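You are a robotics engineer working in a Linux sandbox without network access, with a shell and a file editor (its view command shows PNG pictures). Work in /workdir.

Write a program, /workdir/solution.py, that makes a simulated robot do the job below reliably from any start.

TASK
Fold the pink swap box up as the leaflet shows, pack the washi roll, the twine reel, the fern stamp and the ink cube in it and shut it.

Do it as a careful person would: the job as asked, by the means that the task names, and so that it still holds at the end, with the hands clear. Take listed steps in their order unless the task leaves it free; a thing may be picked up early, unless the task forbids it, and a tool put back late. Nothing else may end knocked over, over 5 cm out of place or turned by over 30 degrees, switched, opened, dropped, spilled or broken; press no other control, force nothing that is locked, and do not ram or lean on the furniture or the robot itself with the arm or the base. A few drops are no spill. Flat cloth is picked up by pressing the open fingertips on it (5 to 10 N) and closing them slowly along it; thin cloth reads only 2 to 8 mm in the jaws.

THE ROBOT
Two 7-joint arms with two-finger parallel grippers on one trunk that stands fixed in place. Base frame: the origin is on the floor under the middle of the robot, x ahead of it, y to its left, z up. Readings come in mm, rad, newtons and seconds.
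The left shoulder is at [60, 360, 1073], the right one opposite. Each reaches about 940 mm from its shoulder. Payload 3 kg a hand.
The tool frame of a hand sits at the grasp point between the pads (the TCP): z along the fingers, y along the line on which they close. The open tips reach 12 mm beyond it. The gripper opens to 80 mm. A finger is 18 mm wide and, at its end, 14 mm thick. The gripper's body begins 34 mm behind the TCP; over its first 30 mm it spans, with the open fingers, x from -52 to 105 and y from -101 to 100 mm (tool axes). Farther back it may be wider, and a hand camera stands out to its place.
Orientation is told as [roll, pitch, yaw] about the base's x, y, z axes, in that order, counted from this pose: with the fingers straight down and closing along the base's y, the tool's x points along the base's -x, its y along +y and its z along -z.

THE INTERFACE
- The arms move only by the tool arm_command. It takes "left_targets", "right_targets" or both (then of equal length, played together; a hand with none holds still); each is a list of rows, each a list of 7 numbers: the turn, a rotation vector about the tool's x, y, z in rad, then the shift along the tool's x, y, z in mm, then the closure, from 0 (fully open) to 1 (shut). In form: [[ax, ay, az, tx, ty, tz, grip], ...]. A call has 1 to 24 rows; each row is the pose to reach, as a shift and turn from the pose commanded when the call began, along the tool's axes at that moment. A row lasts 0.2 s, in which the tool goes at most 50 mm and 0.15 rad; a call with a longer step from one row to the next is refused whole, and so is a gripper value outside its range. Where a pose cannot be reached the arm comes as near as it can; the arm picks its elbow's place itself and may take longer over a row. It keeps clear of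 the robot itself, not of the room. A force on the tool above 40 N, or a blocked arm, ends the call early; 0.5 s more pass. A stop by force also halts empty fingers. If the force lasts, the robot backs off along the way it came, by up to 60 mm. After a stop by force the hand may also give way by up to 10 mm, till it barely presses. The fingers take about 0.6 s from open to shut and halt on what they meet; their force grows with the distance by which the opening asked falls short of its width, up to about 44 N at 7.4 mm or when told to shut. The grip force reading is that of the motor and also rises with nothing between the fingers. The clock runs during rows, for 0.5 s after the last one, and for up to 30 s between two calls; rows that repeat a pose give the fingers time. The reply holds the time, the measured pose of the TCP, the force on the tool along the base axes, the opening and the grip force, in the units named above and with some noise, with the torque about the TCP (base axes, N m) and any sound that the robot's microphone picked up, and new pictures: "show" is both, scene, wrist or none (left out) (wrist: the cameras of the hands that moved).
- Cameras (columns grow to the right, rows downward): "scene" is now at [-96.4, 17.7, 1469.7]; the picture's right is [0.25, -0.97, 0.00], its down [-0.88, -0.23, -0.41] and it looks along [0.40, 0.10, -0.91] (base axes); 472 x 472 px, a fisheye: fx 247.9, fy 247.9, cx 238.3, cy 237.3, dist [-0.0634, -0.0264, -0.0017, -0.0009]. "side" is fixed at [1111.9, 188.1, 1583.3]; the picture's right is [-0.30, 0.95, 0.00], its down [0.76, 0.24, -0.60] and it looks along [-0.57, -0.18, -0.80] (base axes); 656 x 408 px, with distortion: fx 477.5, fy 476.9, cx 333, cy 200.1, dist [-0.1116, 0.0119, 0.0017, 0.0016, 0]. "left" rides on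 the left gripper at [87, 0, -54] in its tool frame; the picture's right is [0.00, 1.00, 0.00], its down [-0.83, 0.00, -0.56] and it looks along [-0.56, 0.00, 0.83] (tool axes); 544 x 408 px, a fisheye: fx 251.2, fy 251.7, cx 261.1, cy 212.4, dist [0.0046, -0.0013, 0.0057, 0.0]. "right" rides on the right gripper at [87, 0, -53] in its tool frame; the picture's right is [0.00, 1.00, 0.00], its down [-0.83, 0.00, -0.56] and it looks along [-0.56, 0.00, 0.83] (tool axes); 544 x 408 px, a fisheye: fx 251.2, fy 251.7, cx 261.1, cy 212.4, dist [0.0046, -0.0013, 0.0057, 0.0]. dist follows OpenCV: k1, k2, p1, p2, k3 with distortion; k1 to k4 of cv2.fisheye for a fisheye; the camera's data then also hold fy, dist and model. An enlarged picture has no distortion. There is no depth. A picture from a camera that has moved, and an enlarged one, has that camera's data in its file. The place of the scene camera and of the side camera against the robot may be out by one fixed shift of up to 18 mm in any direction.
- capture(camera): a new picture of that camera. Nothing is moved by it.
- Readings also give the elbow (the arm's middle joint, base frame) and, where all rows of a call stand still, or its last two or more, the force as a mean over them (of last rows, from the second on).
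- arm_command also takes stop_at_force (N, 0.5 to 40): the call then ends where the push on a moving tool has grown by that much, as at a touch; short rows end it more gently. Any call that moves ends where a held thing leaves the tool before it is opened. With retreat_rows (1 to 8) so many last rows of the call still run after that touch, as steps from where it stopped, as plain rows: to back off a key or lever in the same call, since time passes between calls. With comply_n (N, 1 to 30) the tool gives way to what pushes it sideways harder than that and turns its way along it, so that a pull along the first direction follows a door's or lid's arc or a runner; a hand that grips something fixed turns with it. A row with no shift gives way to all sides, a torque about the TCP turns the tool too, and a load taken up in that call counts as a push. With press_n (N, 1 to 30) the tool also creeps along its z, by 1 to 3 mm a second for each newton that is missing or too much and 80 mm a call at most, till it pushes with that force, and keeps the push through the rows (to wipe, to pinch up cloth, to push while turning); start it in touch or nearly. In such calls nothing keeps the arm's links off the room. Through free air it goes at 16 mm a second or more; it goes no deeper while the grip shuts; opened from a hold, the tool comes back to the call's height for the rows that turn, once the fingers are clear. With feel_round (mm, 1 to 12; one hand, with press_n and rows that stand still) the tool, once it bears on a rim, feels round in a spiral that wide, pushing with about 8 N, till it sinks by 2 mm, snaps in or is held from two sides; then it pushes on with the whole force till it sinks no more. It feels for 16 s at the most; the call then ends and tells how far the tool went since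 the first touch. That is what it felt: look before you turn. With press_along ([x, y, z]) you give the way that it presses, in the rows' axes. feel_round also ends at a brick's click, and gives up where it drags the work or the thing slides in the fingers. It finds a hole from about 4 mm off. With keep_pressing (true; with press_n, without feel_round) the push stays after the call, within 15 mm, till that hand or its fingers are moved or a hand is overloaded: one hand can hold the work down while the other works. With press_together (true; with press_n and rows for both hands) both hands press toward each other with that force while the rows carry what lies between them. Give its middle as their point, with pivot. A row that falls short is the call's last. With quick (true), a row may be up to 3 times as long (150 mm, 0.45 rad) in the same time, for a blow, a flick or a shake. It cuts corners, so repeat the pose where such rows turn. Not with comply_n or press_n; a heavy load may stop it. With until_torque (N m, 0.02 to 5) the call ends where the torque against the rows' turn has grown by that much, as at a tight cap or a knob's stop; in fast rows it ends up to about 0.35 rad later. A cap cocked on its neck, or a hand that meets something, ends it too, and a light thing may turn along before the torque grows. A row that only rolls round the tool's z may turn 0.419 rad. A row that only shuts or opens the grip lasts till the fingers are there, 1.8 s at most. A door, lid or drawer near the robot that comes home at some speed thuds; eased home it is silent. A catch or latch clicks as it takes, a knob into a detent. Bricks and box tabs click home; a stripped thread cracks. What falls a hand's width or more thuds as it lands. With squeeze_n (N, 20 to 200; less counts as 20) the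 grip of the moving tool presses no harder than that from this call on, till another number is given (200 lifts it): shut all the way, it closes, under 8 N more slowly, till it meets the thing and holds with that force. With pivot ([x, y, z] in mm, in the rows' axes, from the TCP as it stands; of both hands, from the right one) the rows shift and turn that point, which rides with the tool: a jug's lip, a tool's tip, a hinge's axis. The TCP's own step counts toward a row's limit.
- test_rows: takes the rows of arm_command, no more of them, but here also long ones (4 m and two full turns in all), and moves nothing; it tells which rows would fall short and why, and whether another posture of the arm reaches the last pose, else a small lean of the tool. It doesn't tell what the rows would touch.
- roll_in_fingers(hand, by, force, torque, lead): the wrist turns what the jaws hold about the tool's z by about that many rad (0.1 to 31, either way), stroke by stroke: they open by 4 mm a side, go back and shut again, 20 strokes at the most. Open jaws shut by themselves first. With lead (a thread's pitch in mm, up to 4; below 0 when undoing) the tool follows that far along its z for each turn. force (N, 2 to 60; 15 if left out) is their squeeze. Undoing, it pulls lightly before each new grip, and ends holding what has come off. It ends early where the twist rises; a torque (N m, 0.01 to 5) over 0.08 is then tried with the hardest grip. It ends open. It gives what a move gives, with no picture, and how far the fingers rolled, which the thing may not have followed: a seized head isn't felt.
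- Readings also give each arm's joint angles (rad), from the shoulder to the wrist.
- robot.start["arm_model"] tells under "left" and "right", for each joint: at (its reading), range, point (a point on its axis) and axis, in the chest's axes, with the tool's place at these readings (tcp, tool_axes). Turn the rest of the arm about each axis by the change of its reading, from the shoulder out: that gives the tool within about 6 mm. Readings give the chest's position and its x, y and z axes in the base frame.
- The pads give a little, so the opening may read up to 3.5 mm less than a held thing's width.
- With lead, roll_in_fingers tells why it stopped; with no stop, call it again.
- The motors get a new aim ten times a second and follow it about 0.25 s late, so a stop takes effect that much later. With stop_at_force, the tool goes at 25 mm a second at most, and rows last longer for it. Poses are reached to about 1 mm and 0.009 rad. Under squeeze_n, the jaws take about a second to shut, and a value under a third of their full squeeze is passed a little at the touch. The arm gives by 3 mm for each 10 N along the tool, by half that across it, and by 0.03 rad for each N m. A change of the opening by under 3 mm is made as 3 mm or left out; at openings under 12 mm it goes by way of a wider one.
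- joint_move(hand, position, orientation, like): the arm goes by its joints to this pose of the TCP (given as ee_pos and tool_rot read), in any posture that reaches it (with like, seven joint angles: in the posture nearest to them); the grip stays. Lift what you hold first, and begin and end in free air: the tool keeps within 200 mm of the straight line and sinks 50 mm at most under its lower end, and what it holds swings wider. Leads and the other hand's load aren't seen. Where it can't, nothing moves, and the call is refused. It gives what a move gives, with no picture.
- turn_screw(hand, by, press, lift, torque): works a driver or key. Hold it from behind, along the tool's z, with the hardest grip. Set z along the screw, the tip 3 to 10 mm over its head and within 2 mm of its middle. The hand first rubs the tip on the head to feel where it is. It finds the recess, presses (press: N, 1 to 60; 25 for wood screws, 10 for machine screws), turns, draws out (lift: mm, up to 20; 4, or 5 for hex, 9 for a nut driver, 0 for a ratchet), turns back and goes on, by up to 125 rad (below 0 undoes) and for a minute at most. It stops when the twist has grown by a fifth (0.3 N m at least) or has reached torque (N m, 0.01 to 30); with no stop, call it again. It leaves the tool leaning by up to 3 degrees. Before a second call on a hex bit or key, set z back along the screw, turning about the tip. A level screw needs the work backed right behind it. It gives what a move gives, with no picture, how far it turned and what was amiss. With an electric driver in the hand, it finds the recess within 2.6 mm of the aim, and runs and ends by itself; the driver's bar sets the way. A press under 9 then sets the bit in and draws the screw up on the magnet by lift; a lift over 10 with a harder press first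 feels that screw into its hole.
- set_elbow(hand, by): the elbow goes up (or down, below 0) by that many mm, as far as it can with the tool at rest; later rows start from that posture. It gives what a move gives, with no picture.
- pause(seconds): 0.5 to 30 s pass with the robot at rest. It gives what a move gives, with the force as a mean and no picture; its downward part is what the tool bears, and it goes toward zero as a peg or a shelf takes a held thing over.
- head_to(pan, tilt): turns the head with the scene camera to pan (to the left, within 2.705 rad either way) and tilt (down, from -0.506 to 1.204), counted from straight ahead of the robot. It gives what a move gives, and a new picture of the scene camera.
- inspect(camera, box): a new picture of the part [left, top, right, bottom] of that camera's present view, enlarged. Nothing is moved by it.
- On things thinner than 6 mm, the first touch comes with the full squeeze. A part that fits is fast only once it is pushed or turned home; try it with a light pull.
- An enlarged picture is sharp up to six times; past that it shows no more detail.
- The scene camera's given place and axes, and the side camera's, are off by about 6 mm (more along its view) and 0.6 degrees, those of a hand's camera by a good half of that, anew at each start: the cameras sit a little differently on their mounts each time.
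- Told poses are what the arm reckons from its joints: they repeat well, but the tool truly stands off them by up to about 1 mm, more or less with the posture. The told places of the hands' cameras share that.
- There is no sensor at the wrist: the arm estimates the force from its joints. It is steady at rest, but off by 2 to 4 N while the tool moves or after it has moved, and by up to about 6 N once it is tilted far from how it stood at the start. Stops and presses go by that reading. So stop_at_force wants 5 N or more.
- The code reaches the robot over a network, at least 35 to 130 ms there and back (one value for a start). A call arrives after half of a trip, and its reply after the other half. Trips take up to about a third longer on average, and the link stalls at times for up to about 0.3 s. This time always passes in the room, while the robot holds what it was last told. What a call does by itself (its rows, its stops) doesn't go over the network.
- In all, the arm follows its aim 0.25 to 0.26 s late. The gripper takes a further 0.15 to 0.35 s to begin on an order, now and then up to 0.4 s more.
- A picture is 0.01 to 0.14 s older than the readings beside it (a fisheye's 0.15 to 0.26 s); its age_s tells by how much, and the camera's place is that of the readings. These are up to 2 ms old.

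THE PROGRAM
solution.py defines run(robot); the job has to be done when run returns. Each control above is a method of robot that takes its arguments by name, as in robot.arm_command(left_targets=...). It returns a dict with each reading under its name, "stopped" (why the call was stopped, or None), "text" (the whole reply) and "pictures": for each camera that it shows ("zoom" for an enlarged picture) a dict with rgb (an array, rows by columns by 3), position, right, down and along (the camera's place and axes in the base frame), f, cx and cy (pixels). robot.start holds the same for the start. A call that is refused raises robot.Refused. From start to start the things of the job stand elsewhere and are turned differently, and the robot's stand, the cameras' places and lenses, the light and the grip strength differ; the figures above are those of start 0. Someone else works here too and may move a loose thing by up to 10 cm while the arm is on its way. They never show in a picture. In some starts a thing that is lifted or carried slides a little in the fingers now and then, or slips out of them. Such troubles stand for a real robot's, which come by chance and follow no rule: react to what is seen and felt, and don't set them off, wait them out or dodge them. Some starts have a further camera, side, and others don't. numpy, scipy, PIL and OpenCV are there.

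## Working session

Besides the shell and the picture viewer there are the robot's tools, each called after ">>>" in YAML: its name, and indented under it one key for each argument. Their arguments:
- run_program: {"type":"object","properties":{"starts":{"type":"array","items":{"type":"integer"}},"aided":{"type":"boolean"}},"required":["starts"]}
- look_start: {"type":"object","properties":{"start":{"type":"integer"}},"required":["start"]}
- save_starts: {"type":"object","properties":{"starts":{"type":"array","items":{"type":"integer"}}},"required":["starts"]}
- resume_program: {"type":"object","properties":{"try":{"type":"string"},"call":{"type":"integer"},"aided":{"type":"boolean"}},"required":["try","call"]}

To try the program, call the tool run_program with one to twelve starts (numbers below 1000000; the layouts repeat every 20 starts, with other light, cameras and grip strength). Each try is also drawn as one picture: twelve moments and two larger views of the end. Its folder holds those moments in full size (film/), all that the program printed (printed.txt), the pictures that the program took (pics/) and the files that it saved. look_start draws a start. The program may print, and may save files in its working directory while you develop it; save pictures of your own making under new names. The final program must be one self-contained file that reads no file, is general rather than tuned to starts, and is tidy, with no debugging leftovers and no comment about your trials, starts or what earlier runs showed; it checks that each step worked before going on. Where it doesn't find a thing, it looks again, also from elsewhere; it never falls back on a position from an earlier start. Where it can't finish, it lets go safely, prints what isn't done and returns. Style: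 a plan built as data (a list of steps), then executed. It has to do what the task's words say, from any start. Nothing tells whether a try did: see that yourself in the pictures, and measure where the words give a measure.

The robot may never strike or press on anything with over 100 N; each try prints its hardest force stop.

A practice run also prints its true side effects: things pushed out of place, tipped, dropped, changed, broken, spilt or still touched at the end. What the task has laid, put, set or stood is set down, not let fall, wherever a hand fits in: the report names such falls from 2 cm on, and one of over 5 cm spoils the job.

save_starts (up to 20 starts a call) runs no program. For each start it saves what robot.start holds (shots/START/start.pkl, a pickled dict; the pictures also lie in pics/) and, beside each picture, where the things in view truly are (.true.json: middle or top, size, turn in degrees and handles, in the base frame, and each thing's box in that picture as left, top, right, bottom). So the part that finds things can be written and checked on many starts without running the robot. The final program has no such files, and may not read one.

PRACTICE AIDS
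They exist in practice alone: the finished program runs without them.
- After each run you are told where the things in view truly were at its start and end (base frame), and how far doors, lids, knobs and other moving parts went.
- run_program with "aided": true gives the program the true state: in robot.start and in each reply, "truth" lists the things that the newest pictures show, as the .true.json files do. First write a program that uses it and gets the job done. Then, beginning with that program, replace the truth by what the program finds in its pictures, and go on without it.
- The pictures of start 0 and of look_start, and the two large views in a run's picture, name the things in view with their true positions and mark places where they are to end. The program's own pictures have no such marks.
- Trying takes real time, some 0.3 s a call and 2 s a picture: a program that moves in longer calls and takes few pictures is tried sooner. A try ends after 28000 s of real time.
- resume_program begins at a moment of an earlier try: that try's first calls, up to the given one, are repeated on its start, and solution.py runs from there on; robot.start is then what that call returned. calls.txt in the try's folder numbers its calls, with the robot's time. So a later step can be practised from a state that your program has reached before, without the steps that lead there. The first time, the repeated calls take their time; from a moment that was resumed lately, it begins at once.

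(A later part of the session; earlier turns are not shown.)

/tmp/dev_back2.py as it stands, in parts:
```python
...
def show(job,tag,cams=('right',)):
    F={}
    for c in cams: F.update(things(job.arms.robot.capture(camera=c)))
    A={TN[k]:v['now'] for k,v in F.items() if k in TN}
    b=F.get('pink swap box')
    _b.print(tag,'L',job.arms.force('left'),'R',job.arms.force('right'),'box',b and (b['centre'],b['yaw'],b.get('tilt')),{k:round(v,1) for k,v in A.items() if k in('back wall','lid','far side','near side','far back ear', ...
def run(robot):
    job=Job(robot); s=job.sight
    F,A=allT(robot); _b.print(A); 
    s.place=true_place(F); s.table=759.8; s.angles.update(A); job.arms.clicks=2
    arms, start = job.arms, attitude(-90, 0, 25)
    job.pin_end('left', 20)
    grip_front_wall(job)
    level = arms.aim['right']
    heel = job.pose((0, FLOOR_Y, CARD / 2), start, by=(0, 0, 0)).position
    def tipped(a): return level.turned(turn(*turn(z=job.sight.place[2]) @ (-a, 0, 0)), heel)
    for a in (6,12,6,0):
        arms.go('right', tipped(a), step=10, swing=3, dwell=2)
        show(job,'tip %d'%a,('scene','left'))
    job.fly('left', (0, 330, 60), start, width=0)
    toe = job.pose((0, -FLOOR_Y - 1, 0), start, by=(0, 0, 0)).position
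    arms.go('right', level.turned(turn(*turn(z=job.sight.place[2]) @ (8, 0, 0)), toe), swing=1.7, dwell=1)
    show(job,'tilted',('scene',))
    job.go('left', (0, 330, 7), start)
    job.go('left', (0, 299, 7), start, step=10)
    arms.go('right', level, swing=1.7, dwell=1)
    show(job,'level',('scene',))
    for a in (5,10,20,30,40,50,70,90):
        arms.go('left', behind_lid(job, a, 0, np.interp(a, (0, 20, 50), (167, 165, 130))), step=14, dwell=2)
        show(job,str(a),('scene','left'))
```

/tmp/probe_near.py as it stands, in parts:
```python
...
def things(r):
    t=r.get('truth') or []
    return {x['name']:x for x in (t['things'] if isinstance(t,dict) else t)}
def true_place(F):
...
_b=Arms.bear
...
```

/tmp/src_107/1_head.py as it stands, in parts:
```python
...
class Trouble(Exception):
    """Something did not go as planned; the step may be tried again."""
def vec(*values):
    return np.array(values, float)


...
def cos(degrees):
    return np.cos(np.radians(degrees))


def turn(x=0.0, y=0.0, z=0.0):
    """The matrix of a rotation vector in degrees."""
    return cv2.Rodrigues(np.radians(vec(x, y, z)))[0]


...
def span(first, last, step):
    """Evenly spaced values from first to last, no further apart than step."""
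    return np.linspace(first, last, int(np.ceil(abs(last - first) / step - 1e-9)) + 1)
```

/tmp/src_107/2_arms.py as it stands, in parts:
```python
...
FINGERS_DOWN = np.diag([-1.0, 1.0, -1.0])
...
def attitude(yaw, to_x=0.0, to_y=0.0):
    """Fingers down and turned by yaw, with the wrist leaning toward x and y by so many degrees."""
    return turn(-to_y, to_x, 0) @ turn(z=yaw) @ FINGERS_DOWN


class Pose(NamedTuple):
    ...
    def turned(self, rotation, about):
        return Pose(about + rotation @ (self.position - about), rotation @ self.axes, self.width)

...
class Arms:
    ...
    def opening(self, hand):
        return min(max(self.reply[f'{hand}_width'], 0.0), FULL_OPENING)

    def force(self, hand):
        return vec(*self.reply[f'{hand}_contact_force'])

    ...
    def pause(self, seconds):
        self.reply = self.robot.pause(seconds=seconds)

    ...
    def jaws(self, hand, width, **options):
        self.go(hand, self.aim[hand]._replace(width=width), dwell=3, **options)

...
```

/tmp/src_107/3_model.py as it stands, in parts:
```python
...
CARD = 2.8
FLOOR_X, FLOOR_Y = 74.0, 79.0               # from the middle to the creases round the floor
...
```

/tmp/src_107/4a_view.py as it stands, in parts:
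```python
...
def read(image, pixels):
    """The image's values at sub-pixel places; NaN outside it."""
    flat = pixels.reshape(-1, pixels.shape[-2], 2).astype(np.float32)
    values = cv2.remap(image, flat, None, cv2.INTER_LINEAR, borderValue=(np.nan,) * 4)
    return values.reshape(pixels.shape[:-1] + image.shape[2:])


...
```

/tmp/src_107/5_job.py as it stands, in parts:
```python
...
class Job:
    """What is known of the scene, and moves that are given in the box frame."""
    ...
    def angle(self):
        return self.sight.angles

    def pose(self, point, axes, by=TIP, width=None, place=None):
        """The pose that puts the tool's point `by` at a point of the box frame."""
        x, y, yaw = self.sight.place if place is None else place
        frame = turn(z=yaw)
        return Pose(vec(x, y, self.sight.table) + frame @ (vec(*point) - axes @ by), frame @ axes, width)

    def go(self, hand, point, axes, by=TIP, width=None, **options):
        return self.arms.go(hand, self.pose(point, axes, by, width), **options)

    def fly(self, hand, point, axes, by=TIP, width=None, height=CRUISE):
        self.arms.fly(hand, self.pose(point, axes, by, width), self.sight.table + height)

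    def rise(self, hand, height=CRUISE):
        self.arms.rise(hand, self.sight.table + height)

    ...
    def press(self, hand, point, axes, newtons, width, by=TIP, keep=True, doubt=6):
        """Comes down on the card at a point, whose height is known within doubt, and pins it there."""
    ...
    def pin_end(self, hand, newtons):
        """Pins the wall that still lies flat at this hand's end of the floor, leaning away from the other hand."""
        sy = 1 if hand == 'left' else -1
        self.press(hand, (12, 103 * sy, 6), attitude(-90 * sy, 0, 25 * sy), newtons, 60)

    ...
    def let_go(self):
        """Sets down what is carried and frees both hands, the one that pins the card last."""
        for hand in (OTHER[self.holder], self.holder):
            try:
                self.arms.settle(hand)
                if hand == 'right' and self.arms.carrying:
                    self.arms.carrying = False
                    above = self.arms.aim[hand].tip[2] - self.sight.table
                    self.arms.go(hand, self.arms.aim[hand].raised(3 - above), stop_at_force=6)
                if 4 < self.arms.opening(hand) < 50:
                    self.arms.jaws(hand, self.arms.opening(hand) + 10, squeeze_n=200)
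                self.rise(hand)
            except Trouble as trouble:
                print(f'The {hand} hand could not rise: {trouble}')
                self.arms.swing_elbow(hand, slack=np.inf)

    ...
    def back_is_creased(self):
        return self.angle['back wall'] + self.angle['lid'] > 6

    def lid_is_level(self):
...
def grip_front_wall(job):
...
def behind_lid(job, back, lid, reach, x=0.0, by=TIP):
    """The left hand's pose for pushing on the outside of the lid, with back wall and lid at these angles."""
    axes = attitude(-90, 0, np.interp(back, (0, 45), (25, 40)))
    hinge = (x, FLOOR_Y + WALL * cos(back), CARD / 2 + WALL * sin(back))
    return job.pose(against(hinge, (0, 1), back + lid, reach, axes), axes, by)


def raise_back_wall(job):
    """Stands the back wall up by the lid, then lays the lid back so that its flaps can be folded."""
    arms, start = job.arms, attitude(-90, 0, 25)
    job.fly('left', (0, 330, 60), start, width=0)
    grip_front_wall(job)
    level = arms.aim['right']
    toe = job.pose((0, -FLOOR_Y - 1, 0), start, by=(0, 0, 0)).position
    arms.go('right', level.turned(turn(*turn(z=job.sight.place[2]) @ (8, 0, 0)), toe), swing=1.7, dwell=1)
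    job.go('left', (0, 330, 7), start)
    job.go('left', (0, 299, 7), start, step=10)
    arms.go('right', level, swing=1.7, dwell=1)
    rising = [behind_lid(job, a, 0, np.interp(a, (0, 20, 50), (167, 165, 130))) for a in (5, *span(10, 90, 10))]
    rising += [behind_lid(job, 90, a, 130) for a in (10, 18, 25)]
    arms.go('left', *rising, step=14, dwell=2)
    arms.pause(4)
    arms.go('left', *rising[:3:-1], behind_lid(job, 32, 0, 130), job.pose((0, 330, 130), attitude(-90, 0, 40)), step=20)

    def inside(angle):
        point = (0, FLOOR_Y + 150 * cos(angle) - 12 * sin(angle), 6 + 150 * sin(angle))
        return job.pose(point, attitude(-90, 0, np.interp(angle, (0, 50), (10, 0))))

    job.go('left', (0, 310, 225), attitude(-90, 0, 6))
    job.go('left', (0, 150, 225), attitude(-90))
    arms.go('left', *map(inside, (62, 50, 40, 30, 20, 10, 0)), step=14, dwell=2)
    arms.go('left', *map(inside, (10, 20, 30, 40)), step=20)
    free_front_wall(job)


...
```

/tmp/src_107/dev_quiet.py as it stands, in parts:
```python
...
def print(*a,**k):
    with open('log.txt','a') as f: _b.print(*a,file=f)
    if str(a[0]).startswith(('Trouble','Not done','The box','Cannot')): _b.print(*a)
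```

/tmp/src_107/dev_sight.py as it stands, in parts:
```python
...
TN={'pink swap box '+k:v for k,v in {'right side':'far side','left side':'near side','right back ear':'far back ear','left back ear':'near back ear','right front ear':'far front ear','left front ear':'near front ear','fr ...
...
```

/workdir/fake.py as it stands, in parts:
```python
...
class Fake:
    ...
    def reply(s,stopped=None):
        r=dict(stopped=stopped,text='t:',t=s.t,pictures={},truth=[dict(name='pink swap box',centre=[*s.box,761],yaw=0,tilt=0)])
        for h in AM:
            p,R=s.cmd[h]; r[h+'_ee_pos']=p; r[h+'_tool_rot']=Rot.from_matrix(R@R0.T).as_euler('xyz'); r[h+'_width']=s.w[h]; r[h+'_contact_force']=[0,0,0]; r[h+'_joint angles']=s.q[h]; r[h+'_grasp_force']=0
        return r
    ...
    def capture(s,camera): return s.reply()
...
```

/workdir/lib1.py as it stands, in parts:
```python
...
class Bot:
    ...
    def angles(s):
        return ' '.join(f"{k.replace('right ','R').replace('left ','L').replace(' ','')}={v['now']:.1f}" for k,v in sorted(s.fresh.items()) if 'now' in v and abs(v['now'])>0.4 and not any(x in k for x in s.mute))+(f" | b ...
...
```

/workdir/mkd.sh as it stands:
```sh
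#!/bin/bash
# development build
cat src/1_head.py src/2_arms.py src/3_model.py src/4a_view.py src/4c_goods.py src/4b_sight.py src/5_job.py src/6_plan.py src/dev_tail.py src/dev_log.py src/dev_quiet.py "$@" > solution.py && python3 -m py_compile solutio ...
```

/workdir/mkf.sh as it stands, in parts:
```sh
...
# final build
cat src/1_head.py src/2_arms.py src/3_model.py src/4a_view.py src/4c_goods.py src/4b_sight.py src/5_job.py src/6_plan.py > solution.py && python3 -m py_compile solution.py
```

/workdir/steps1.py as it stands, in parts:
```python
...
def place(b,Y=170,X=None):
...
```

```bash
cd /workdir && python3 - <<'EOF'
s=open('/tmp/dev_back2.py').read()
s=s.replace("job.pin_end('left', 20)","job.press('left', (12, 215, 6), attitude(-90, 0, 35), 20, 60)")
s=s.replace("""    for a in (6,12,6,0):
        arms.go('right', tipped(a), step=10, swing=3, dwell=2)
        show(job,'tip %d'%a,('scene','left'))
""","""    top=0
    for a in (5,10,20,30,35,40,45,50,55,60):
        try: arms.go('right', tipped(a), step=10, swing=3, dwell=2); top=a
        except Trouble as t: _b.print(a,t,arms.reply['text'][:400]); break
        show(job,'tip %d'%a,('left',))
    arms.go('right', *map(tipped,span(top,0,5)), step=10, swing=3, dwell=2)
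""")
s=s.replace("for a in (5,10,20,30,40,50,70,90):","for a in (10,20,30,40,50,70,90):").replace("'far side','near side','far back ear','near back ear'","")
open('/tmp/dev_back3.py','w').write(s)
EOF
./mkd.sh /tmp/dev_back3.py && echo built
```

```text
built
```

>>> resume_program:
  try: "116_start718968"
  call: 345
  aided: true

```text
start 718968: the program ran to its end; ended at 650 s after 56 calls; force stops 0; side effects: swap box front is still touched; swap box inner is still touched; swap box lid is still touched; picture: runs/120_start718968/film.png
truly, at the start (base frame, mm): pink swap box middle [650.0, 86.0, 761.0], turned -2.0 degrees; washi roll middle [677.0, -186.0, 774.0], turned -105.0 degrees; pink swap box inside top [650.0, 88.0, 763.0], turned -2.0 degrees; twine reel middle [657.0, -263.0, 779.0], turned -105.0 degrees; fern stamp middle [600.0, -166.0, 775.0], turned -101.0 degrees; ink cube middle [580.0, -243.0, 774.0], turned -110.0 degrees; pink swap box back wall middle [654.0, 187.0, 761.0], turned to -0.0 degrees (shut 90.0, open 0.0); pink swap box left back ear middle [559.0, 190.0, 761.0], turned to 0.0 degrees (shut 90.0, open 0.0); pink swap box right back ear middle [749.0, 183.0, 761.0], turned to 0.0 degrees (shut 90.0, open 0.0); pink swap box left side middle [555.0, 90.0, 761.0], turned to 0.0 degrees (shut 90.0, open 0.0); box leaflet middle [865.0, 250.0, 883.0], turned -90.0 degrees; pink swap box right side middle [746.0, 83.0, 761.0], turned to 0.0 degrees (shut 90.0, open 0.0); pink swap box lid middle [658.0, 283.0, 761.0], turned to 0.0 degrees (shut 90.0, open 0.0); pink swap box left lid wing middle [572.0, 289.0, 761.0], turned to 0.0 degrees (shut 90.0, open 0.0); pink swap box right lid wing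 middle [744.0, 282.0, 761.0], turned to 0.0 degrees (shut 90.0, open 0.0); pink swap box front wall middle [646.0, -14.0, 761.0], turned to -0.0 degrees (shut 90.0, open 0.0)
truly, at the end (base frame, mm): pink swap box middle [543.0, 64.0, 762.0], turned 2.0 degrees; washi roll middle [677.0, -186.0, 774.0], turned -105.0 degrees; pink swap box inside top [543.0, 66.0, 763.0], turned 2.0 degrees; twine reel middle [657.0, -263.0, 779.0], turned -105.0 degrees; fern stamp middle [600.0, -166.0, 775.0], turned -101.0 degrees; ink cube middle [580.0, -243.0, 774.0], turned -110.0 degrees; pink swap box wall top middle [545.0, -11.0, 805.0], turned to 87.7 degrees (shut 90.0, open 0.0); pink swap box inner wall middle [545.0, -8.0, 783.0], turned to 92.9 degrees (shut 90.0, open 0.0); pink swap box front wall middle [545.0, -15.0, 783.0], turned to 90.0 degrees (shut 90.0, open 0.0); pink swap box lid flap middle [541.0, 134.0, 963.0], turned to 0.1 degrees (shut 90.0, open 0.0); pink swap box right front ear middle [592.0, -10.0, 783.0], turned to 89.6 degrees (shut 90.0, open 0.0); pink swap box lid middle [540.0, 150.0, 873.0], turned to 35.9 degrees (shut 90.0, open 0.0); pink swap box left side middle [468.0, 62.0, 783.0], turned to 89.2 degrees (shut 90.0, open 0.0); pink swap box right lid wing middle [626.0, 151.0, 876.0], turned to 0.4 degrees (shut 90.0, open 0.0); pink swap box left lid wing middle [455.0, 147.0, 876.0], turned to 0.0 degrees (shut 90.0, open 0.0); pink swap box right side middle [617.0, 66.0, 783.0], turned to 89.2 degrees (shut 90.0, open 0.0)
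truly, parts that move: pink swap box back wall turns from 90 (shut) to 0 (open) degrees: -0 at the start, -0 to 63.8 on the way, 63.8 at the end; pink swap box left back ear turns from 90 (shut) to 0 (open) degrees: 0 at the start, 0 to 88.9 on the way, 88.5 at the end; pink swap box right back ear turns from 90 (shut) to 0 (open) degrees: 0 at the start, 0 to 88.8 on the way, 88.4 at the end; pink swap box left side turns from 90 (shut) to 0 (open) degrees: 0 at the start, 0 to 89.2 on the way, 89.2 at the end; pink swap box right side turns from 90 (shut) to 0 (open) degrees: 0 at the start, 0 to 89.2 on the way, 89.2 at the end; pink swap box lid turns from 90 (shut) to 0 (open) degrees: 0 at the start, -1.3 to 36 on the way, 35.9 at the end; pink swap box left lid wing turns from 90 (shut) to 0 (open) degrees: 0 at the start, 0 to 0 on the way, 0 at the end; pink swap box right lid wing turns from 90 (shut) to 0 (open) degrees: 0 at the start, 0 to 0.4 on the way, 0.4 at the end
{'wall top': 89.0, 'lid': -0.0, 'tuck': 0.0, 'front wall': 89.3, 'inner wall': 90.1, 'far wing': 0.4, 'near wing': 0.0, 'back wall': 0.0, 'far back ear': 88.8}
tip 5 L [-4.1 -1.6 19.3] R [ 0.6 -3.9  0.7] box ([543.0, 62.0, 768.0], 1.0, 5) {'lid': 0.9, 'back wall': 3.6}
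tip 10 L [-4.  -1.5 19.4] R [-0.3 -4.   1.2] box ([543.0, 63.0, 776.0], 1.0, 9) {'lid': 2.5, 'back wall': 6.7}
tip 20 L [-2.4 -1.1 18.6] R [-0.4 -6.1  3.6] box ([544.0, 67.0, 790.0], 1.0, 19) {'lid': 4.3, 'back wall': 14.5}
tip 30 L [-2.1 -1.7 18.8] R [-2.7 -7.   4.3] box ([544.0, 72.0, 803.0], 1.0, 29) {'lid': 3.9}
tip 35 L [-2.2 -1.7 18.9] R [-1.7 -6.6  4.1] box ([544.0, 76.0, 808.0], 1.0, 34) {'lid': 3.4}
tip 40 L [-2.  -2.  19.1] R [-1.2 -5.4  3.5] box ([544.0, 80.0, 814.0], 1.0, 39) {'lid': 2.8}
45 a pose is out of reach t: 621.3
left_ee_pos: [552.0, 284.4, 777.8]
left_tool_rot: [0.003, -0.613, -1.56]
left_contact_force: [-2.3, -1.9, 18.9]
left_still pressing with: 20
left_wrist_torque: [0.22, 0.25, 0.16]
left_width: 59.8
left_grasp_force: 0.1
left_joint angles: [-0.124, 0.49, 0.161, 2.283, 1.047, 0.634, -2.485]
left_elbow: [281.0, 374.0, 1313.0]
right_ee_pos: [542.2, 49.5, 892.5]
right_tool_rot: [0.745, -0.001, -
tilted L [ 1.3 -1.   0.1] R [ 1.9 -0.1  2.1] box ([543.0, 63.0, 771.0], 2.0, 7) {'lid': -1.3}
level L [0.6 3.4 0.1] R [ 1.6 -1.7  2.1] box ([543.0, 64.0, 762.0], 1.0, 0) {'lid': -0.2}
10 L [ 0.4  1.6 -1.8] R [-0.2 -2.6  4.2] box ([543.0, 63.0, 762.0], 1.0, 0) {'lid': 1.8}
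20 L [ 0.5  1.  -1.6] R [-3.  -3.7  9.4] box ([543.0, 64.0, 762.0], 2.0, 0) {'lid': 4.5}
30 L [0.3 4.2 1.8] R [ 0.7 -3.6  3.8] box ([543.0, 63.0, 761.0], 1.0, 0) {'lid': 9.9}
40 L [ 0.7 -0.1 -1. ] R [ 0.4 -2.4  3.5] box ([543.0, 64.0, 762.0], 2.0, 0) {'lid': 10.5}
50 L [1.6 3.6 3.4] R [-1.2 -4.8  7.5] box ([543.0, 63.0, 762.0], 2.0, 0) {'lid': 33.8}
70 L [ 0.1  0.7 -1.4] R [ 1.2 -1.7  3.4] box ([543.0, 64.0, 762.0], 2.0, 1) {'lid': 36.0, 'back wall': 42.9}
90 L [-1.4  1.  -0.3] R [ 0.4 -1.9  3.4] box ([543.0, 64.0, 762.0], 2.0, 0) {'lid': 35.9, 'back wall': 63.8}
```

```bash
cd /workdir && cat > /tmp/dev_back4.py <<'EOF'

def allT(robot):
    F={}
    for c in ('scene','left','right'): F.update(things(robot.capture(camera=c)))
    return F,{TN[k]:v['now'] for k,v in F.items() if k in TN}
def show(job,tag,cams=('left',)):
    F={}
    for c in cams: F.update(things(job.arms.robot.capture(camera=c)))
    A={TN[k]:v['now'] for k,v in F.items() if k in TN}
    b=F.get('pink swap box'); L=F.get('pink swap box lid'); back=A.get('back wall')
    if back is None and L and b:
        p=vec(*L['pivot'])-vec(*b['centre']); back='~%.0f'%(np.degrees(np.arctan2(p[2],p[1]-79*cos(b['tilt'])))+b['tilt'])
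    _b.print(tag,'L',job.arms.force('left'),'R',job.arms.force('right'),'tilt',b and b.get('tilt'),'back',back,'lid',A.get('lid'),'tuck',A.get('tuck'))
def run(robot):
    job=Job(robot); s=job.sight
    F,A=allT(robot); _b.print(A)
    s.place=true_place(F); s.table=759.8; s.angles.update(A); job.arms.clicks=2
    arms, start = job.arms, attitude(-90, 0, 25)
    job.press('left', (12, 215, 6), attitude(-90, 0, 35), 20, 60)
    grip_front_wall(job)
    level = arms.aim['right']
    heel = job.pose((0, FLOOR_Y, CARD / 2), start, by=(0, 0, 0)).position
    def tipped(a): return level.turned(turn(*turn(z=job.sight.place[2]) @ (-a, 0, 0)), heel)
    for a in (10,20,30,38):
        arms.go('right', tipped(a), step=10, swing=3, dwell=2); show(job,'tip %d'%a)
    arms.pause(10)
    arms.go('right', *map(tipped,span(38,0,5)), step=10, swing=3, dwell=2)
    job.fly('left', (0, 330, 60), start, width=0); show(job,'free')
    toe = job.pose((0, -FLOOR_Y - 1, 0), start, by=(0, 0, 0)).position
    arms.go('right', level.turned(turn(*turn(z=job.sight.place[2]) @ (8, 0, 0)), toe), swing=1.7, dwell=1)
    job.go('left', (0, 330, 7), start)
    job.go('left', (0, 299, 7), start, step=10)
    arms.go('right', level, swing=1.7, dwell=1)
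    for a in (10,20,30,40,50,70,90):
        arms.go('left', behind_lid(job, a, 0, np.interp(a, (0, 20, 50), (167, 165, 130))), step=14, dwell=2)
        show(job,str(a),('scene','left'))
    for a in (10,18,25):
        arms.go('left', behind_lid(job, 90, a, 130), step=14, dwell=2)
        show(job,'90+'+str(a),('scene','left'))
EOF
./mkd.sh /tmp/dev_back4.py && echo built
```

```text
built
```

>>> resume_program:
  try: "116_start718968"
  call: 373
  aided: true

```text
start 718968: the program ran to its end; ended at 721 s after 60 calls; force stops 0; side effects: swap box is still touched; swap box front is still touched; swap box inner is still touched; swap box flap is still touched; picture: runs/121_start718968/film.png
truly, at the start (base frame, mm): pink swap box middle [650.0, 86.0, 761.0], turned -2.0 degrees; washi roll middle [677.0, -186.0, 774.0], turned -105.0 degrees; pink swap box inside top [650.0, 88.0, 763.0], turned -2.0 degrees; twine reel middle [657.0, -263.0, 779.0], turned -105.0 degrees; fern stamp middle [600.0, -166.0, 775.0], turned -101.0 degrees; ink cube middle [580.0, -243.0, 774.0], turned -110.0 degrees; pink swap box back wall middle [654.0, 187.0, 761.0], turned to -0.0 degrees (shut 90.0, open 0.0); pink swap box left back ear middle [559.0, 190.0, 761.0], turned to 0.0 degrees (shut 90.0, open 0.0); pink swap box right back ear middle [749.0, 183.0, 761.0], turned to 0.0 degrees (shut 90.0, open 0.0); pink swap box left side middle [555.0, 90.0, 761.0], turned to 0.0 degrees (shut 90.0, open 0.0); box leaflet middle [865.0, 250.0, 883.0], turned -90.0 degrees; pink swap box right side middle [746.0, 83.0, 761.0], turned to 0.0 degrees (shut 90.0, open 0.0); pink swap box lid middle [658.0, 283.0, 761.0], turned to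 0.0 degrees (shut 90.0, open 0.0); pink swap box left lid wing middle [572.0, 289.0, 761.0], turned to 0.0 degrees (shut 90.0, open 0.0); pink swap box right lid wing middle [744.0, 282.0, 761.0], turned to 0.0 degrees (shut 90.0, open 0.0); pink swap box front wall middle [646.0, -14.0, 761.0], turned to -0.0 degrees (shut 90.0, open 0.0)
truly, at the end (base frame, mm): pink swap box middle [541.0, 65.0, 781.0], turned 2.0 degrees; washi roll middle [677.0, -186.0, 774.0], turned -105.0 degrees; pink swap box inside top [541.0, 67.0, 782.0], turned 2.0 degrees; twine reel middle [657.0, -263.0, 779.0], turned -105.0 degrees; fern stamp middle [600.0, -166.0, 775.0], turned -101.0 degrees; ink cube middle [580.0, -243.0, 774.0], turned -110.0 degrees; pink swap box front wall middle [544.0, -14.0, 803.0], turned to 89.4 degrees (shut 90.0, open 0.0); pink swap box inner wall middle [544.0, -8.0, 804.0], turned to 92.9 degrees (shut 90.0, open 0.0); pink swap box lid flap middle [541.0, 87.0, 921.0], turned to -0.2 degrees (shut 90.0, open 0.0); pink swap box wall top middle [544.0, -11.0, 825.0], turned to 87.7 degrees (shut 90.0, open 0.0); pink swap box right front ear middle [591.0, -9.0, 803.0], turned to 89.5 degrees (shut 90.0, open 0.0); pink swap box lid middle [539.0, 141.0, 848.0], turned to 114.6 degrees (shut 90.0, open 0.0); pink swap box left side middle [467.0, 62.0, 803.0], turned to 89.2 degrees (shut 90.0, open 0.0); pink swap box right side middle [615.0, 68.0, 802.0], turned to 89.2 degrees (shut 90.0, open 0.0); pink swap box left lid wing middle [453.0, 137.0, 851.0], turned to 0.0 degrees (shut 90.0, open 0.0); pink swap box right lid wing middle [624.0, 143.0, 851.0], turned to 0.4 degrees (shut 90.0, open 0.0)
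truly, parts that move: pink swap box back wall turns from 90 (shut) to 0 (open) degrees: -0 at the start, -3.9 to 10.2 on the way, 10.2 at the end; pink swap box left back ear turns from 90 (shut) to 0 (open) degrees: 0 at the start, 0 to 88.9 on the way, 88.5 at the end; pink swap box right back ear turns from 90 (shut) to 0 (open) degrees: 0 at the start, 0 to 88.8 on the way, 88.4 at the end; pink swap box left side turns from 90 (shut) to 0 (open) degrees: 0 at the start, 0 to 89.2 on the way, 89.2 at the end; pink swap box right side turns from 90 (shut) to 0 (open) degrees: 0 at the start, 0 to 89.2 on the way, 89.2 at the end; pink swap box lid turns from 90 (shut) to 0 (open) degrees: 0 at the start, -0.4 to 114.6 on the way, 114.6 at the end; pink swap box left lid wing turns from 90 (shut) to 0 (open) degrees: 0 at the start, 0 to 0 on the way, 0 at the end; pink swap box right lid wing turns from 90 (shut) to 0 (open) degrees: 0 at the start, 0 to 0.4 on the way, 0.4 at the end
{'tuck': 0.0, 'lid': 11.2, 'wall top': 87.7, 'far wing': 0.4, 'front wall': 89.3, 'near wing': 0.0, 'inner wall': 91.4, 'back wall': 3.4, 'far back ear': 88.7}
tip 10 L [-5.4 -1.4 21. ] R [-1.2  1.3 -0.8] tilt 13 back -2.6 lid 15.8 tuck 0.1
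tip 20 L [-5.2 -1.3 20.8] R [-1.1 -4.9  2.5] tilt 22 back ~-26 lid 18.9 tuck 0.1
tip 30 L [-4.5 -1.  20.1] R [ -1.2 -11.5   5.8] tilt 32 back ~-23 lid 18.5 tuck 0.1
tip 38 L [-4.  -0.6 19.9] R [ -2.4 -13.3   7.4] tilt 41 back ~-17 lid 17.2 tuck 0.1
free L [ 0.  -1.8 -0.2] R [ 0.8 -1.1  0.5] tilt 1 back ~-7 lid 11.5 tuck 0.4
10 L [ 1.4 -0.6 -1.4] R [ 1.  -1.7  0.9] tilt 1 back ~-0 lid 32.3 tuck 0.4
20 L [-0.6 -0.3  0.1] R [ 0.  -0.9  1. ] tilt 1 back ~-3 lid 27.5 tuck 0.5
30 L [0.2 2.1 0.1] R [-0.3 -1.9 -0.2] tilt 2 back ~-3 lid 41.3 tuck 0.5
40 L [0.1 2.6 0.7] R [-0.5 -3.1 -1.2] tilt 3 back ~-9 lid 57.7 tuck 0.5
50 L [ 0.1  1.3 -0.3] R [ 0.7 -1.9 -0.3] tilt 1 back 3.3 lid 57.5 tuck -0.3
70 L [ 0.2  1.8 -1.6] R [ 0.8 -1.7  0.4] tilt 1 back 10.2 lid 74.2 tuck -0.2
90 L [ 0.5  1.3 -0.8] R [ 0.  -1.7  0.1] tilt 0 back ~12 lid 94.8 tuck -0.2
90+10 L [ 0.2  1.  -0.6] R [-0.3 -0.8 -0.5] tilt 0 back ~13 lid 102.3 tuck -0.2
90+18 L [0.3 1.  0.3] R [ 1.2 -0.7 -0.4] tilt 0 back ~12 lid 108.8 tuck -0.2
90+25 L [1.1 1.1 0.7] R [ 0.3 -0.8 -0.4] tilt 1 back ~12 lid 114.6 tuck -0.2
```

```bash
cd /workdir && python3 - <<'EOF'
s=open('/tmp/dev_back4.py').read()
a=s.index("    job.press('left', (12, 215")
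b=s.index("    toe = job.pose")
s=s[:a]+"""    axes = attitude(90, 0, -20)
    job.fly('right', (-FLOOR_X, -60, 70), axes, width=30)
    job.press('left', (22, 108, 6), attitude(-90, 0, 30), 20, 40)
    _b.print(job.go('right', (-FLOOR_X, -45, 24), axes, stop_at_force=10))
    arms.jaws('right', 0, squeeze_n=20); _b.print(arms.opening('right'))
    level = arms.aim['right']
    heel = job.pose((0, FLOOR_Y, CARD / 2), start, by=(0, 0, 0)).position
    def tipped(a): return level.turned(turn(*turn(z=job.sight.place[2]) @ (-a, 0, 0)), heel)
    for a in (10,20,30,35,40,45,50):
        try: arms.go('right', tipped(a), step=10, swing=3, dwell=2); top=a
        except Trouble as t: _b.print(a,t,[l for l in arms.reply['text'].split('\\n') if 'reach' in l]); break
        show(job,'tip %d'%a)
    arms.pause(5)
    arms.go('right', *map(tipped,span(top,0,5)), step=10, swing=3, dwell=2)
    arms.jaws('right',30,squeeze_n=200); job.rise('right')
    job.fly('left', (0, 330, 60), start, width=0); show(job,'free')
    grip_front_wall(job); level = arms.aim['right']
"""+s[b:]
open('/tmp/dev_back5.py','w').write(s)
EOF
./mkd.sh /tmp/dev_back5.py && echo built
```

```text
built
```

>>> resume_program:
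  try: "116_start718968"
  call: 345
  aided: true

```text
start 718968: the program ran to its end; ended at 668 s after 67 calls; force stops 0; side effects: swap box front is still touched; swap box inner is still touched; swap box lid is still touched; picture: runs/122_start718968/film.png
truly, at the start (base frame, mm): pink swap box middle [650.0, 86.0, 761.0], turned -2.0 degrees; washi roll middle [677.0, -186.0, 774.0], turned -105.0 degrees; pink swap box inside top [650.0, 88.0, 763.0], turned -2.0 degrees; twine reel middle [657.0, -263.0, 779.0], turned -105.0 degrees; fern stamp middle [600.0, -166.0, 775.0], turned -101.0 degrees; ink cube middle [580.0, -243.0, 774.0], turned -110.0 degrees; pink swap box back wall middle [654.0, 187.0, 761.0], turned to -0.0 degrees (shut 90.0, open 0.0); pink swap box left back ear middle [559.0, 190.0, 761.0], turned to 0.0 degrees (shut 90.0, open 0.0); pink swap box right back ear middle [749.0, 183.0, 761.0], turned to 0.0 degrees (shut 90.0, open 0.0); pink swap box left side middle [555.0, 90.0, 761.0], turned to 0.0 degrees (shut 90.0, open 0.0); box leaflet middle [865.0, 250.0, 883.0], turned -90.0 degrees; pink swap box right side middle [746.0, 83.0, 761.0], turned to 0.0 degrees (shut 90.0, open 0.0); pink swap box lid middle [658.0, 283.0, 761.0], turned to 0.0 degrees (shut 90.0, open 0.0); pink swap box left lid wing middle [572.0, 289.0, 761.0], turned to 0.0 degrees (shut 90.0, open 0.0); pink swap box right lid wing middle [744.0, 282.0, 761.0], turned to 0.0 degrees (shut 90.0, open 0.0); pink swap box front wall middle [646.0, -14.0, 761.0], turned to -0.0 degrees (shut 90.0, open 0.0)
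truly, at the end (base frame, mm): pink swap box middle [540.0, 62.0, 762.0], turned 1.0 degrees; washi roll middle [677.0, -186.0, 774.0], turned -105.0 degrees; pink swap box inside top [540.0, 64.0, 763.0], turned 1.0 degrees; twine reel middle [657.0, -263.0, 779.0], turned -105.0 degrees; fern stamp middle [600.0, -166.0, 775.0], turned -101.0 degrees; ink cube middle [580.0, -243.0, 774.0], turned -110.0 degrees; pink swap box wall top middle [541.0, -13.0, 805.0], turned to 89.1 degrees (shut 90.0, open 0.0); pink swap box inner wall middle [541.0, -10.0, 783.0], turned to 91.6 degrees (shut 90.0, open 0.0); pink swap box front wall middle [541.0, -17.0, 783.0], turned to 89.6 degrees (shut 90.0, open 0.0); pink swap box lid flap middle [539.0, 70.0, 951.0], turned to 0.1 degrees (shut 90.0, open 0.0); pink swap box right front ear middle [588.0, -13.0, 783.0], turned to 89.6 degrees (shut 90.0, open 0.0); pink swap box lid middle [539.0, 112.0, 870.0], turned to 34.1 degrees (shut 90.0, open 0.0); pink swap box right lid wing middle [625.0, 112.0, 872.0], turned to 0.4 degrees (shut 90.0, open 0.0); pink swap box left lid wing middle [453.0, 109.0, 872.0], turned to 0.0 degrees (shut 90.0, open 0.0); pink swap box right side middle [614.0, 64.0, 783.0], turned to 89.2 degrees (shut 90.0, open 0.0); pink swap box left side middle [465.0, 61.0, 783.0], turned to 89.5 degrees (shut 90.0, open 0.0)
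truly, parts that move: pink swap box back wall turns from 90 (shut) to 0 (open) degrees: -0 at the start, -0 to 83.4 on the way, 83.4 at the end; pink swap box left back ear turns from 90 (shut) to 0 (open) degrees: 0 at the start, 0 to 88.9 on the way, 88.5 at the end; pink swap box right back ear turns from 90 (shut) to 0 (open) degrees: 0 at the start, 0 to 88.8 on the way, 88.5 at the end; pink swap box left side turns from 90 (shut) to 0 (open) degrees: 0 at the start, 0 to 89.5 on the way, 89.5 at the end; pink swap box right side turns from 90 (shut) to 0 (open) degrees: 0 at the start, 0 to 89.2 on the way, 89.2 at the end; pink swap box lid turns from 90 (shut) to 0 (open) degrees: 0 at the start, -0.9 to 35.1 on the way, 34.1 at the end; pink swap box left lid wing turns from 90 (shut) to 0 (open) degrees: 0 at the start, 0 to 0 on the way, 0 at the end; pink swap box right lid wing turns from 90 (shut) to 0 (open) degrees: 0 at the start, 0 to 0.4 on the way, 0.4 at the end
{'wall top': 89.0, 'lid': -0.0, 'tuck': 0.0, 'front wall': 89.3, 'inner wall': 90.1, 'far wing': 0.4, 'near wing': 0.0, 'back wall': 0.0, 'far back ear': 88.8}
True
2.8
tip 10 L [-4.4 -1.  20.6] R [ 5.2  0.4 -0.4] tilt 9 back 9.3 lid 0.1 tuck None
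tip 20 L [-4.5 -0.8 20.9] R [ 4.1 -2.8 -1.4] tilt 19 back 17.9 lid 1.1 tuck None
tip 30 L [-4.6 -0.4 21.2] R [ 3.9 -2.4 -0.5] tilt 29 back 27.4 lid 1.5 tuck None
tip 35 L [-4.4 -0.5 21. ] R [ 2.9 -3.2 -0.1] tilt 34 back 32.6 lid 1.5 tuck None
40 a pose is out of reach ['right hand out of reach, approached as far as the arm can: row 1 (row 1: the arm would meet the other arm; short by 4.0 mm and 0.035 rad)']
free L [ 1.3 -0.2 -0.1] R [ 1.4 -0.3  1. ] tilt 0 back ~7 lid -0.3 tuck 0.0
10 L [0.7 0.1 0. ] R [ 1.  -1.1  1.3] tilt 0 back ~14 lid 2.3 tuck 0.0
20 L [-0.2  0.3 -0.8] R [ 1.2 -1.8  0.5] tilt 0 back ~19 lid 5.3 tuck 0.2
30 L [-1.2  0.9 -1.2] R [ 1.  -2.5  0.7] tilt 0 back ~27 lid 9.3 tuck 0.9
40 L [ 0.1  0.6 -0.8] R [ 1.7 -2.4  0.1] tilt 1 back ~35 lid 11.6 tuck 1.7
50 L [0.7 5.7 2.7] R [ 1.2 -4.2  0.3] tilt 0 back ~25 lid 32.6 tuck -6.2
70 L [ 0.8  0.6 -1. ] R [ 0.  -1.9  1.7] tilt 1 back 42.5 lid 35.1 tuck 0.1
90 L [0.5 1.3 0.4] R [ 0.2 -1.7  1.4] tilt 0 back 63.6 lid 35.1 tuck 0.1
90+10 L [0.4 1.1 2.1] R [-0.1 -2.2  1.7] tilt 0 back 71.4 lid 35.0 tuck 0.1
90+18 L [-0.1  0.7  1. ] R [ 0.7 -2.1  0.7] tilt 0 back 77.7 lid 34.8 tuck 0.1
90+25 L [-1.   0.2  0.3] R [ 0.8 -2.   0.5] tilt 0 back 83.4 lid 34.2 tuck 0.1
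```

```bash
cd /workdir && for r in runs/116_start630000 runs/116_start685605 runs/116_start663363 runs/116_start707847; do echo -n "$r: "; awk '$4=="pause"||$4=="inspect"{printf "%s@%d:%s ", $1,$2,substr($4,1,1)}' $r/calls.txt | tr ' ' '\n' | awk -F'[@:]' '$2>430 && $2<720' | tr '\n' ' '; echo; done
python3 - <<'EOF'
s=open('/tmp/dev_back5.py').read()
a=s.index("    axes = attitude(90, 0, -20)")
b=s.index("    job.fly('left', (0, 330, 60)")
open('/tmp/dev_back6.py','w').write(s[:a]+s[b:])
EOF
./mkd.sh /tmp/dev_back6.py && echo built
```

```text
runs/116_start630000: 255@443:i 258@450:i 275@474:i 281@483:i 289@503:p 299@515:i 304@526:i 337@578:i 340@585:i 355@603:i 358@609:i 368@624:i 373@634:i 382@657:p 396@684:i 400@695:i 411@714:p 
runs/116_start685605: 245@433:p 255@444:i 258@450:i 278@476:i 281@483:i 299@509:i 302@514:i 320@539:i 326@547:i 334@568:p 344@579:i 349@589:i 380@636:i 383@644:i 399@663:i 402@668:i 413@685:i 418@694:i 427@718:p 
runs/116_start663363: 237@431:p 247@443:i 252@454:i 298@520:i 301@527:i 318@547:i 321@553:i 331@568:i 336@578:i 345@600:p 359@626:i 363@636:i 374@655:p 384@668:i 388@676:i 399@709:p 
runs/116_start707847: 239@443:i 242@446:i 249@466:p 255@483:p 265@494:i 268@501:i 289@531:i 292@538:i 310@564:i 316@573:i 324@594:p 334@607:i 339@618:i 372@670:i 375@678:i 390@698:i 393@703:i 
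built
```

>>> resume_program:
  try: "116_start663363"
  call: 331
  aided: true

```text
start 663363: the program ran to its end; ended at 603 s after 44 calls; force stops 0; side effects: swap box front is still touched; swap box inner is still touched; swap box lid is still touched; picture: runs/123_start663363/film.png
truly, at the start (base frame, mm): pink swap box middle [725.0, 219.0, 761.0], turned -1.0 degrees; washi roll middle [655.0, -88.0, 774.0], turned 4.0 degrees; pink swap box inside top [725.0, 221.0, 763.0], turned -1.0 degrees; twine reel middle [735.0, -82.0, 779.0], turned 4.0 degrees; fern stamp middle [661.0, -168.0, 775.0], turned 8.0 degrees; ink cube middle [741.0, -162.0, 774.0], turned -1.0 degrees; pink swap box left front ear middle [628.0, 118.0, 761.0], turned to -0.0 degrees (shut 90.0, open 0.0); pink swap box left side middle [630.0, 221.0, 761.0], turned to 0.0 degrees (shut 90.0, open 0.0); cream goods tray middle [698.0, -125.0, 766.0], turned 4.0 degrees; pink swap box left back ear middle [631.0, 321.0, 761.0], turned to 0.0 degrees (shut 90.0, open 0.0); pink swap box front wall middle [724.0, 119.0, 761.0], turned to -0.0 degrees (shut 90.0, open 0.0); pink swap box wall top middle [723.0, 94.0, 761.0], turned to 0.0 degrees (shut 90.0, open 0.0); pink swap box inner wall middle [723.0, 69.0, 761.0], turned to 0.0 degrees (shut 90.0, open 0.0); pink swap box back wall middle [727.0, 320.0, 761.0], turned to -0.0 degrees (shut 90.0, open 0.0); pink swap box left lid wing middle [642.0, 420.0, 761.0], turned to 0.0 degrees (shut 90.0, open 0.0); pink swap box right front ear middle [819.0, 115.0, 761.0], turned to -0.0 degrees (shut 90.0, open 0.0)
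truly, at the end (base frame, mm): pink swap box middle [592.0, 70.0, 762.0], turned 1.0 degrees; washi roll middle [655.0, -88.0, 774.0], turned 4.0 degrees; pink swap box inside top [592.0, 72.0, 763.0], turned 1.0 degrees; twine reel middle [735.0, -82.0, 779.0], turned 4.0 degrees; fern stamp middle [661.0, -168.0, 775.0], turned 8.0 degrees; ink cube middle [741.0, -162.0, 774.0], turned -1.0 degrees; pink swap box wall top middle [593.0, -6.0, 805.0], turned to 88.6 degrees (shut 90.0, open 0.0); pink swap box inner wall middle [593.0, -3.0, 783.0], turned to 92.0 degrees (shut 90.0, open 0.0); pink swap box front wall middle [593.0, -9.0, 783.0], turned to 89.5 degrees (shut 90.0, open 0.0); pink swap box lid flap middle [592.0, 78.0, 950.0], turned to -0.5 degrees (shut 90.0, open 0.0); pink swap box left front ear middle [546.0, -6.0, 783.0], turned to 89.6 degrees (shut 90.0, open 0.0); pink swap box right front ear middle [640.0, -6.0, 783.0], turned to 89.6 degrees (shut 90.0, open 0.0); pink swap box lid middle [592.0, 121.0, 869.0], turned to 36.9 degrees (shut 90.0, open 0.0); pink swap box right lid wing middle [678.0, 120.0, 872.0], turned to 0.4 degrees (shut 90.0, open 0.0); pink swap box left lid wing middle [506.0, 119.0, 872.0], turned to 0.0 degrees (shut 90.0, open 0.0); pink swap box left side middle [518.0, 69.0, 783.0], turned to 89.2 degrees (shut 90.0, open 0.0)
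truly, parts that move: pink swap box left front ear turns from 90 (shut) to 0 (open) degrees: -0 at the start, -12.9 to 151.6 on the way, 89.6 at the end; pink swap box left side turns from 90 (shut) to 0 (open) degrees: 0 at the start, 0 to 140.5 on the way, 89.2 at the end; pink swap box left back ear turns from 90 (shut) to 0 (open) degrees: 0 at the start, -12.9 to 152 on the way, 89 at the end; pink swap box front wall turns from 90 (shut) to 0 (open) degrees: -0 at the start, -0 to 90.7 on the way, 89.5 at the end; pink swap box wall top turns from 90 (shut) to 0 (open) degrees: 0 at the start, 0 to 97.8 on the way, 88.6 at the end; pink swap box inner wall turns from 90 (shut) to 0 (open) degrees: 0 at the start, 0 to 108.9 on the way, 92 at the end; pink swap box back wall turns from 90 (shut) to 0 (open) degrees: -0 at the start, -1 to 2 on the way, -0 at the end; pink swap box left lid wing turns from 90 (shut) to 0 (open) degrees: 0 at the start, 0 to 0 on the way, 0 at the end
{'wall top': 88.7, 'lid': 0.0, 'tuck': 0.0, 'front wall': 89.3, 'inner wall': 90.3, 'near front ear': 89.5, 'far front ear': 89.5, 'far wing': 0.4, 'near wing': 0.0}
free L [-2.1 -1.1  1. ] R [1.8 1.  0. ] tilt 0 back ~-1 lid 0.0 tuck 0.0
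10 L [-4.3  1.9 -0.5] R [ 1.6 -1.5  0.3] tilt 0 back ~8 lid 8.9 tuck 0.6
20 L [-1.7  0.2 -0.6] R [ 1.4 -0.1 -0.3] tilt 1 back ~17 lid 11.4 tuck 1.4
30 L [-2.9 -1.  -0.6] R [ 1.3 -0.5 -0.4] tilt 1 back ~21 lid 17.9 tuck 2.4
40 L [-3.4  0.7 -1.8] R [ 1.5  0.1 -0.1] tilt 1 back ~29 lid 19.8 tuck 2.3
50 L [-1.5  3.4  2.2] R [ 1.6 -2.2 -0.3] tilt 0 back ~22 lid 35.6 tuck -5.6
70 L [-1.5  1.3 -1.3] R [ 1.5 -0.7 -0.6] tilt 1 back ~44 lid 37.7 tuck -0.5
90 L [-2.9  2.  -0.3] R [ 1.6 -0.6 -0.6] tilt 0 back ~63 lid 37.7 tuck -0.5
90+10 L [-1.3  1.   0. ] R [ 1.4 -0.5 -0.5] tilt 0 back ~69 lid 37.5 tuck -0.5
90+18 L [-1.7 -0.4  0.2] R [ 1.5 -0.3 -0.6] tilt 0 back ~75 lid 37.3 tuck -0.5
90+25 L [-1.8 -0.6  0.3] R [ 1.4 -0.4 -0.9] tilt 0 back ~81 lid 36.9 tuck -0.5
```

```bash
cd /workdir && python3 - <<'EOF'
p='src/5_job.py'; s=open(p).read()
old='''def raise_back_wall(job):
    """Stands the back wall up by the lid, then lays the lid back so that its flaps can be folded."""
    arms, start = job.arms, attitude(-90, 0, 25)
    job.fly('left', (0, 330, 60), start, width=0)
    grip_front_wall(job)
    level = arms.aim['right']
    toe = job.pose((0, -FLOOR_Y - 1, 0), start, by=(0, 0, 0)).position
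    arms.go('right', level.turned(turn(*turn(z=job.sight.place[2]) @ (8, 0, 0)), toe), swing=1.7, dwell=1)
'''
new='''def tipped(job, pose, y, angle):
    """A pose turned about the line on the table at this y of the box frame; above 0 the box's back rises."""
    pivot = job.pose((0, y, 0), FINGERS_DOWN, by=(0, 0, 0)).position
    return pose.turned(turn(*turn(z=job.sight.place[2]) @ (angle, 0, 0)), pivot)


def crease_back_wall(job):
    """Pins the back wall and tips the box over its crease, since a lift by the lid may bend the lid's crease only."""
    arms, axes = job.arms, attitude(90, 0, -20)
    job.fly('right', (-FLOOR_X, -60, 70), axes, width=30)
    job.press('left', (22, 108, 7), attitude(-90, 0, 30), 20, 40)
    if not job.go('right', (-FLOOR_X, -45, 24), axes, stop_at_force=10):
        raise Trouble('the fingers did not pass the near side')
    arms.jaws('right', 0, squeeze_n=20)
    way = [tipped(job, arms.aim['right'], FLOOR_Y, -angle) for angle in span(0, 32, 4)]
    try:
        arms.go('right', *way, step=10, swing=3, dwell=2)
        arms.pause(5)
    finally:
        lower = [pose for pose in way[:0:-1] if pose.position[2] < arms.aim['right'].position[2]]
        arms.go('right', *lower, way[0], step=10, swing=3, dwell=2)
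        arms.jaws('right', 30, squeeze_n=200)
    job.rise('right')


def raise_back_wall(job):
    """Stands the back wall up by the lid, then lays the lid back so that its flaps can be folded."""
    arms, start = job.arms, attitude(-90, 0, 25)
    crease_back_wall(job)
    job.fly('left', (0, 330, 60), start, width=0)
    grip_front_wall(job)
    level = arms.aim['right']
    arms.go('right', tipped(job, level, -FLOOR_Y - 1, 8), swing=1.7, dwell=1)
'''
assert old in s; s=s.replace(old,new)
old="""        return self.angle['back wall'] + self.angle['lid'] > 6
"""
new="""        back, lid = self.angle['back wall'], self.angle['lid']
        return back + lid > 6 and min(back, lid) > 1.5
"""
assert old in s; s=s.replace(old,new)
old="if 4 < self.arms.opening(hand) < 50:"
assert old in s; s=s.replace(old,"if 1.5 < self.arms.opening(hand) < 50:")
open(p,'w').write(s)
EOF
grep -ho " w[0-9]\.[0-9] " runs/096_*/trace.txt runs/080_*/trace.txt | sort | uniq -c | head -20
awk '$2>95 && $2<270{printf "%s@%s:%s ", $1,$2,substr($4,1,3)}' runs/116_start707847/calls.txt
```

```text
    525  w0.0 
     15  w9.2 
      2  w9.3 
      2  w9.5 
     71  w9.6 
     15  w9.7 
52@95.2:arm 53@98.8:arm 54@99.8:arm 55@101.1:arm 56@102.1:joi 57@102.2:cap 58@102.3:cap 59@102.5:ins 60@106.8:arm 61@108.2:arm 62@108.4:ins 63@109.8:arm 64@111.6:arm 65@113.6:arm 66@115.0:arm 67@116.5:arm 68@117.9:arm 69@119.5:arm 70@121.6:arm 71@123.8:arm 72@125.6:arm 73@127.5:arm 74@131.1:arm 75@132.2:arm 76@133.4:arm 77@134.4:joi 78@134.5:cap 79@134.7:cap 80@134.8:ins 81@139.2:arm 82@140.6:arm 83@140.7:ins 84@142.2:arm 85@143.8:arm 86@145.9:arm 87@147.1:arm 88@148.6:arm 89@150.0:arm 90@151.8:arm 91@153.8:arm 92@155.2:arm 93@157.1:arm 94@158.9:arm 95@162.5:arm 96@163.6:arm 97@164.8:arm 98@165.9:joi 99@166.0:cap 100@166.1:cap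 101@166.3:ins 102@170.8:arm 103@172.2:arm 104@173.4:arm 105@173.6:ins 106@175.1:arm 107@176.8:arm 108@178.9:arm 109@180.1:arm 110@181.4:arm 111@183.4:arm 112@184.4:arm 113@186.7:arm 114@188.7:arm 115@192.9:arm 116@205.6:pau 117@207.6:arm 118@208.8:arm 119@210.8:arm 120@212.7:arm 121@216.3:arm 122@217.3:arm 123@218.8:arm 124@218.9:cap 125@219.0:cap 126@219.2:ins 127@225.5:arm 128@226.7:arm 129@231.0:arm 130@232.3:arm 131@232.4:ins 132@233.9:arm 133@235.5:arm 134@237.5:arm 135@238.8:arm 136@240.0:arm 137@241.0:arm 138@244.4:arm 139@245.7:arm 140@247.5:arm 141@248.8:arm 142@252.4:arm 143@256.0:arm 144@256.1:cap 145@256.3:cap 146@256.4:ins 147@262.7:arm 148@264.0:arm 149@267.6:arm 150@269.5:arm 151@269.7:ins 
```

```bash
cd /workdir && cat > solution.py <<'EOF'
def run(robot):
    s=robot.start
    print(s['text'][:1500])
    for c in ('scene','right','left'): robot.capture(camera=c)
    try: robot.capture(camera='side')
    except Exception as e: print(e)
    robot.inspect(camera='scene',box=[130,100,350,320])
EOF
```

```text
(no output)
```

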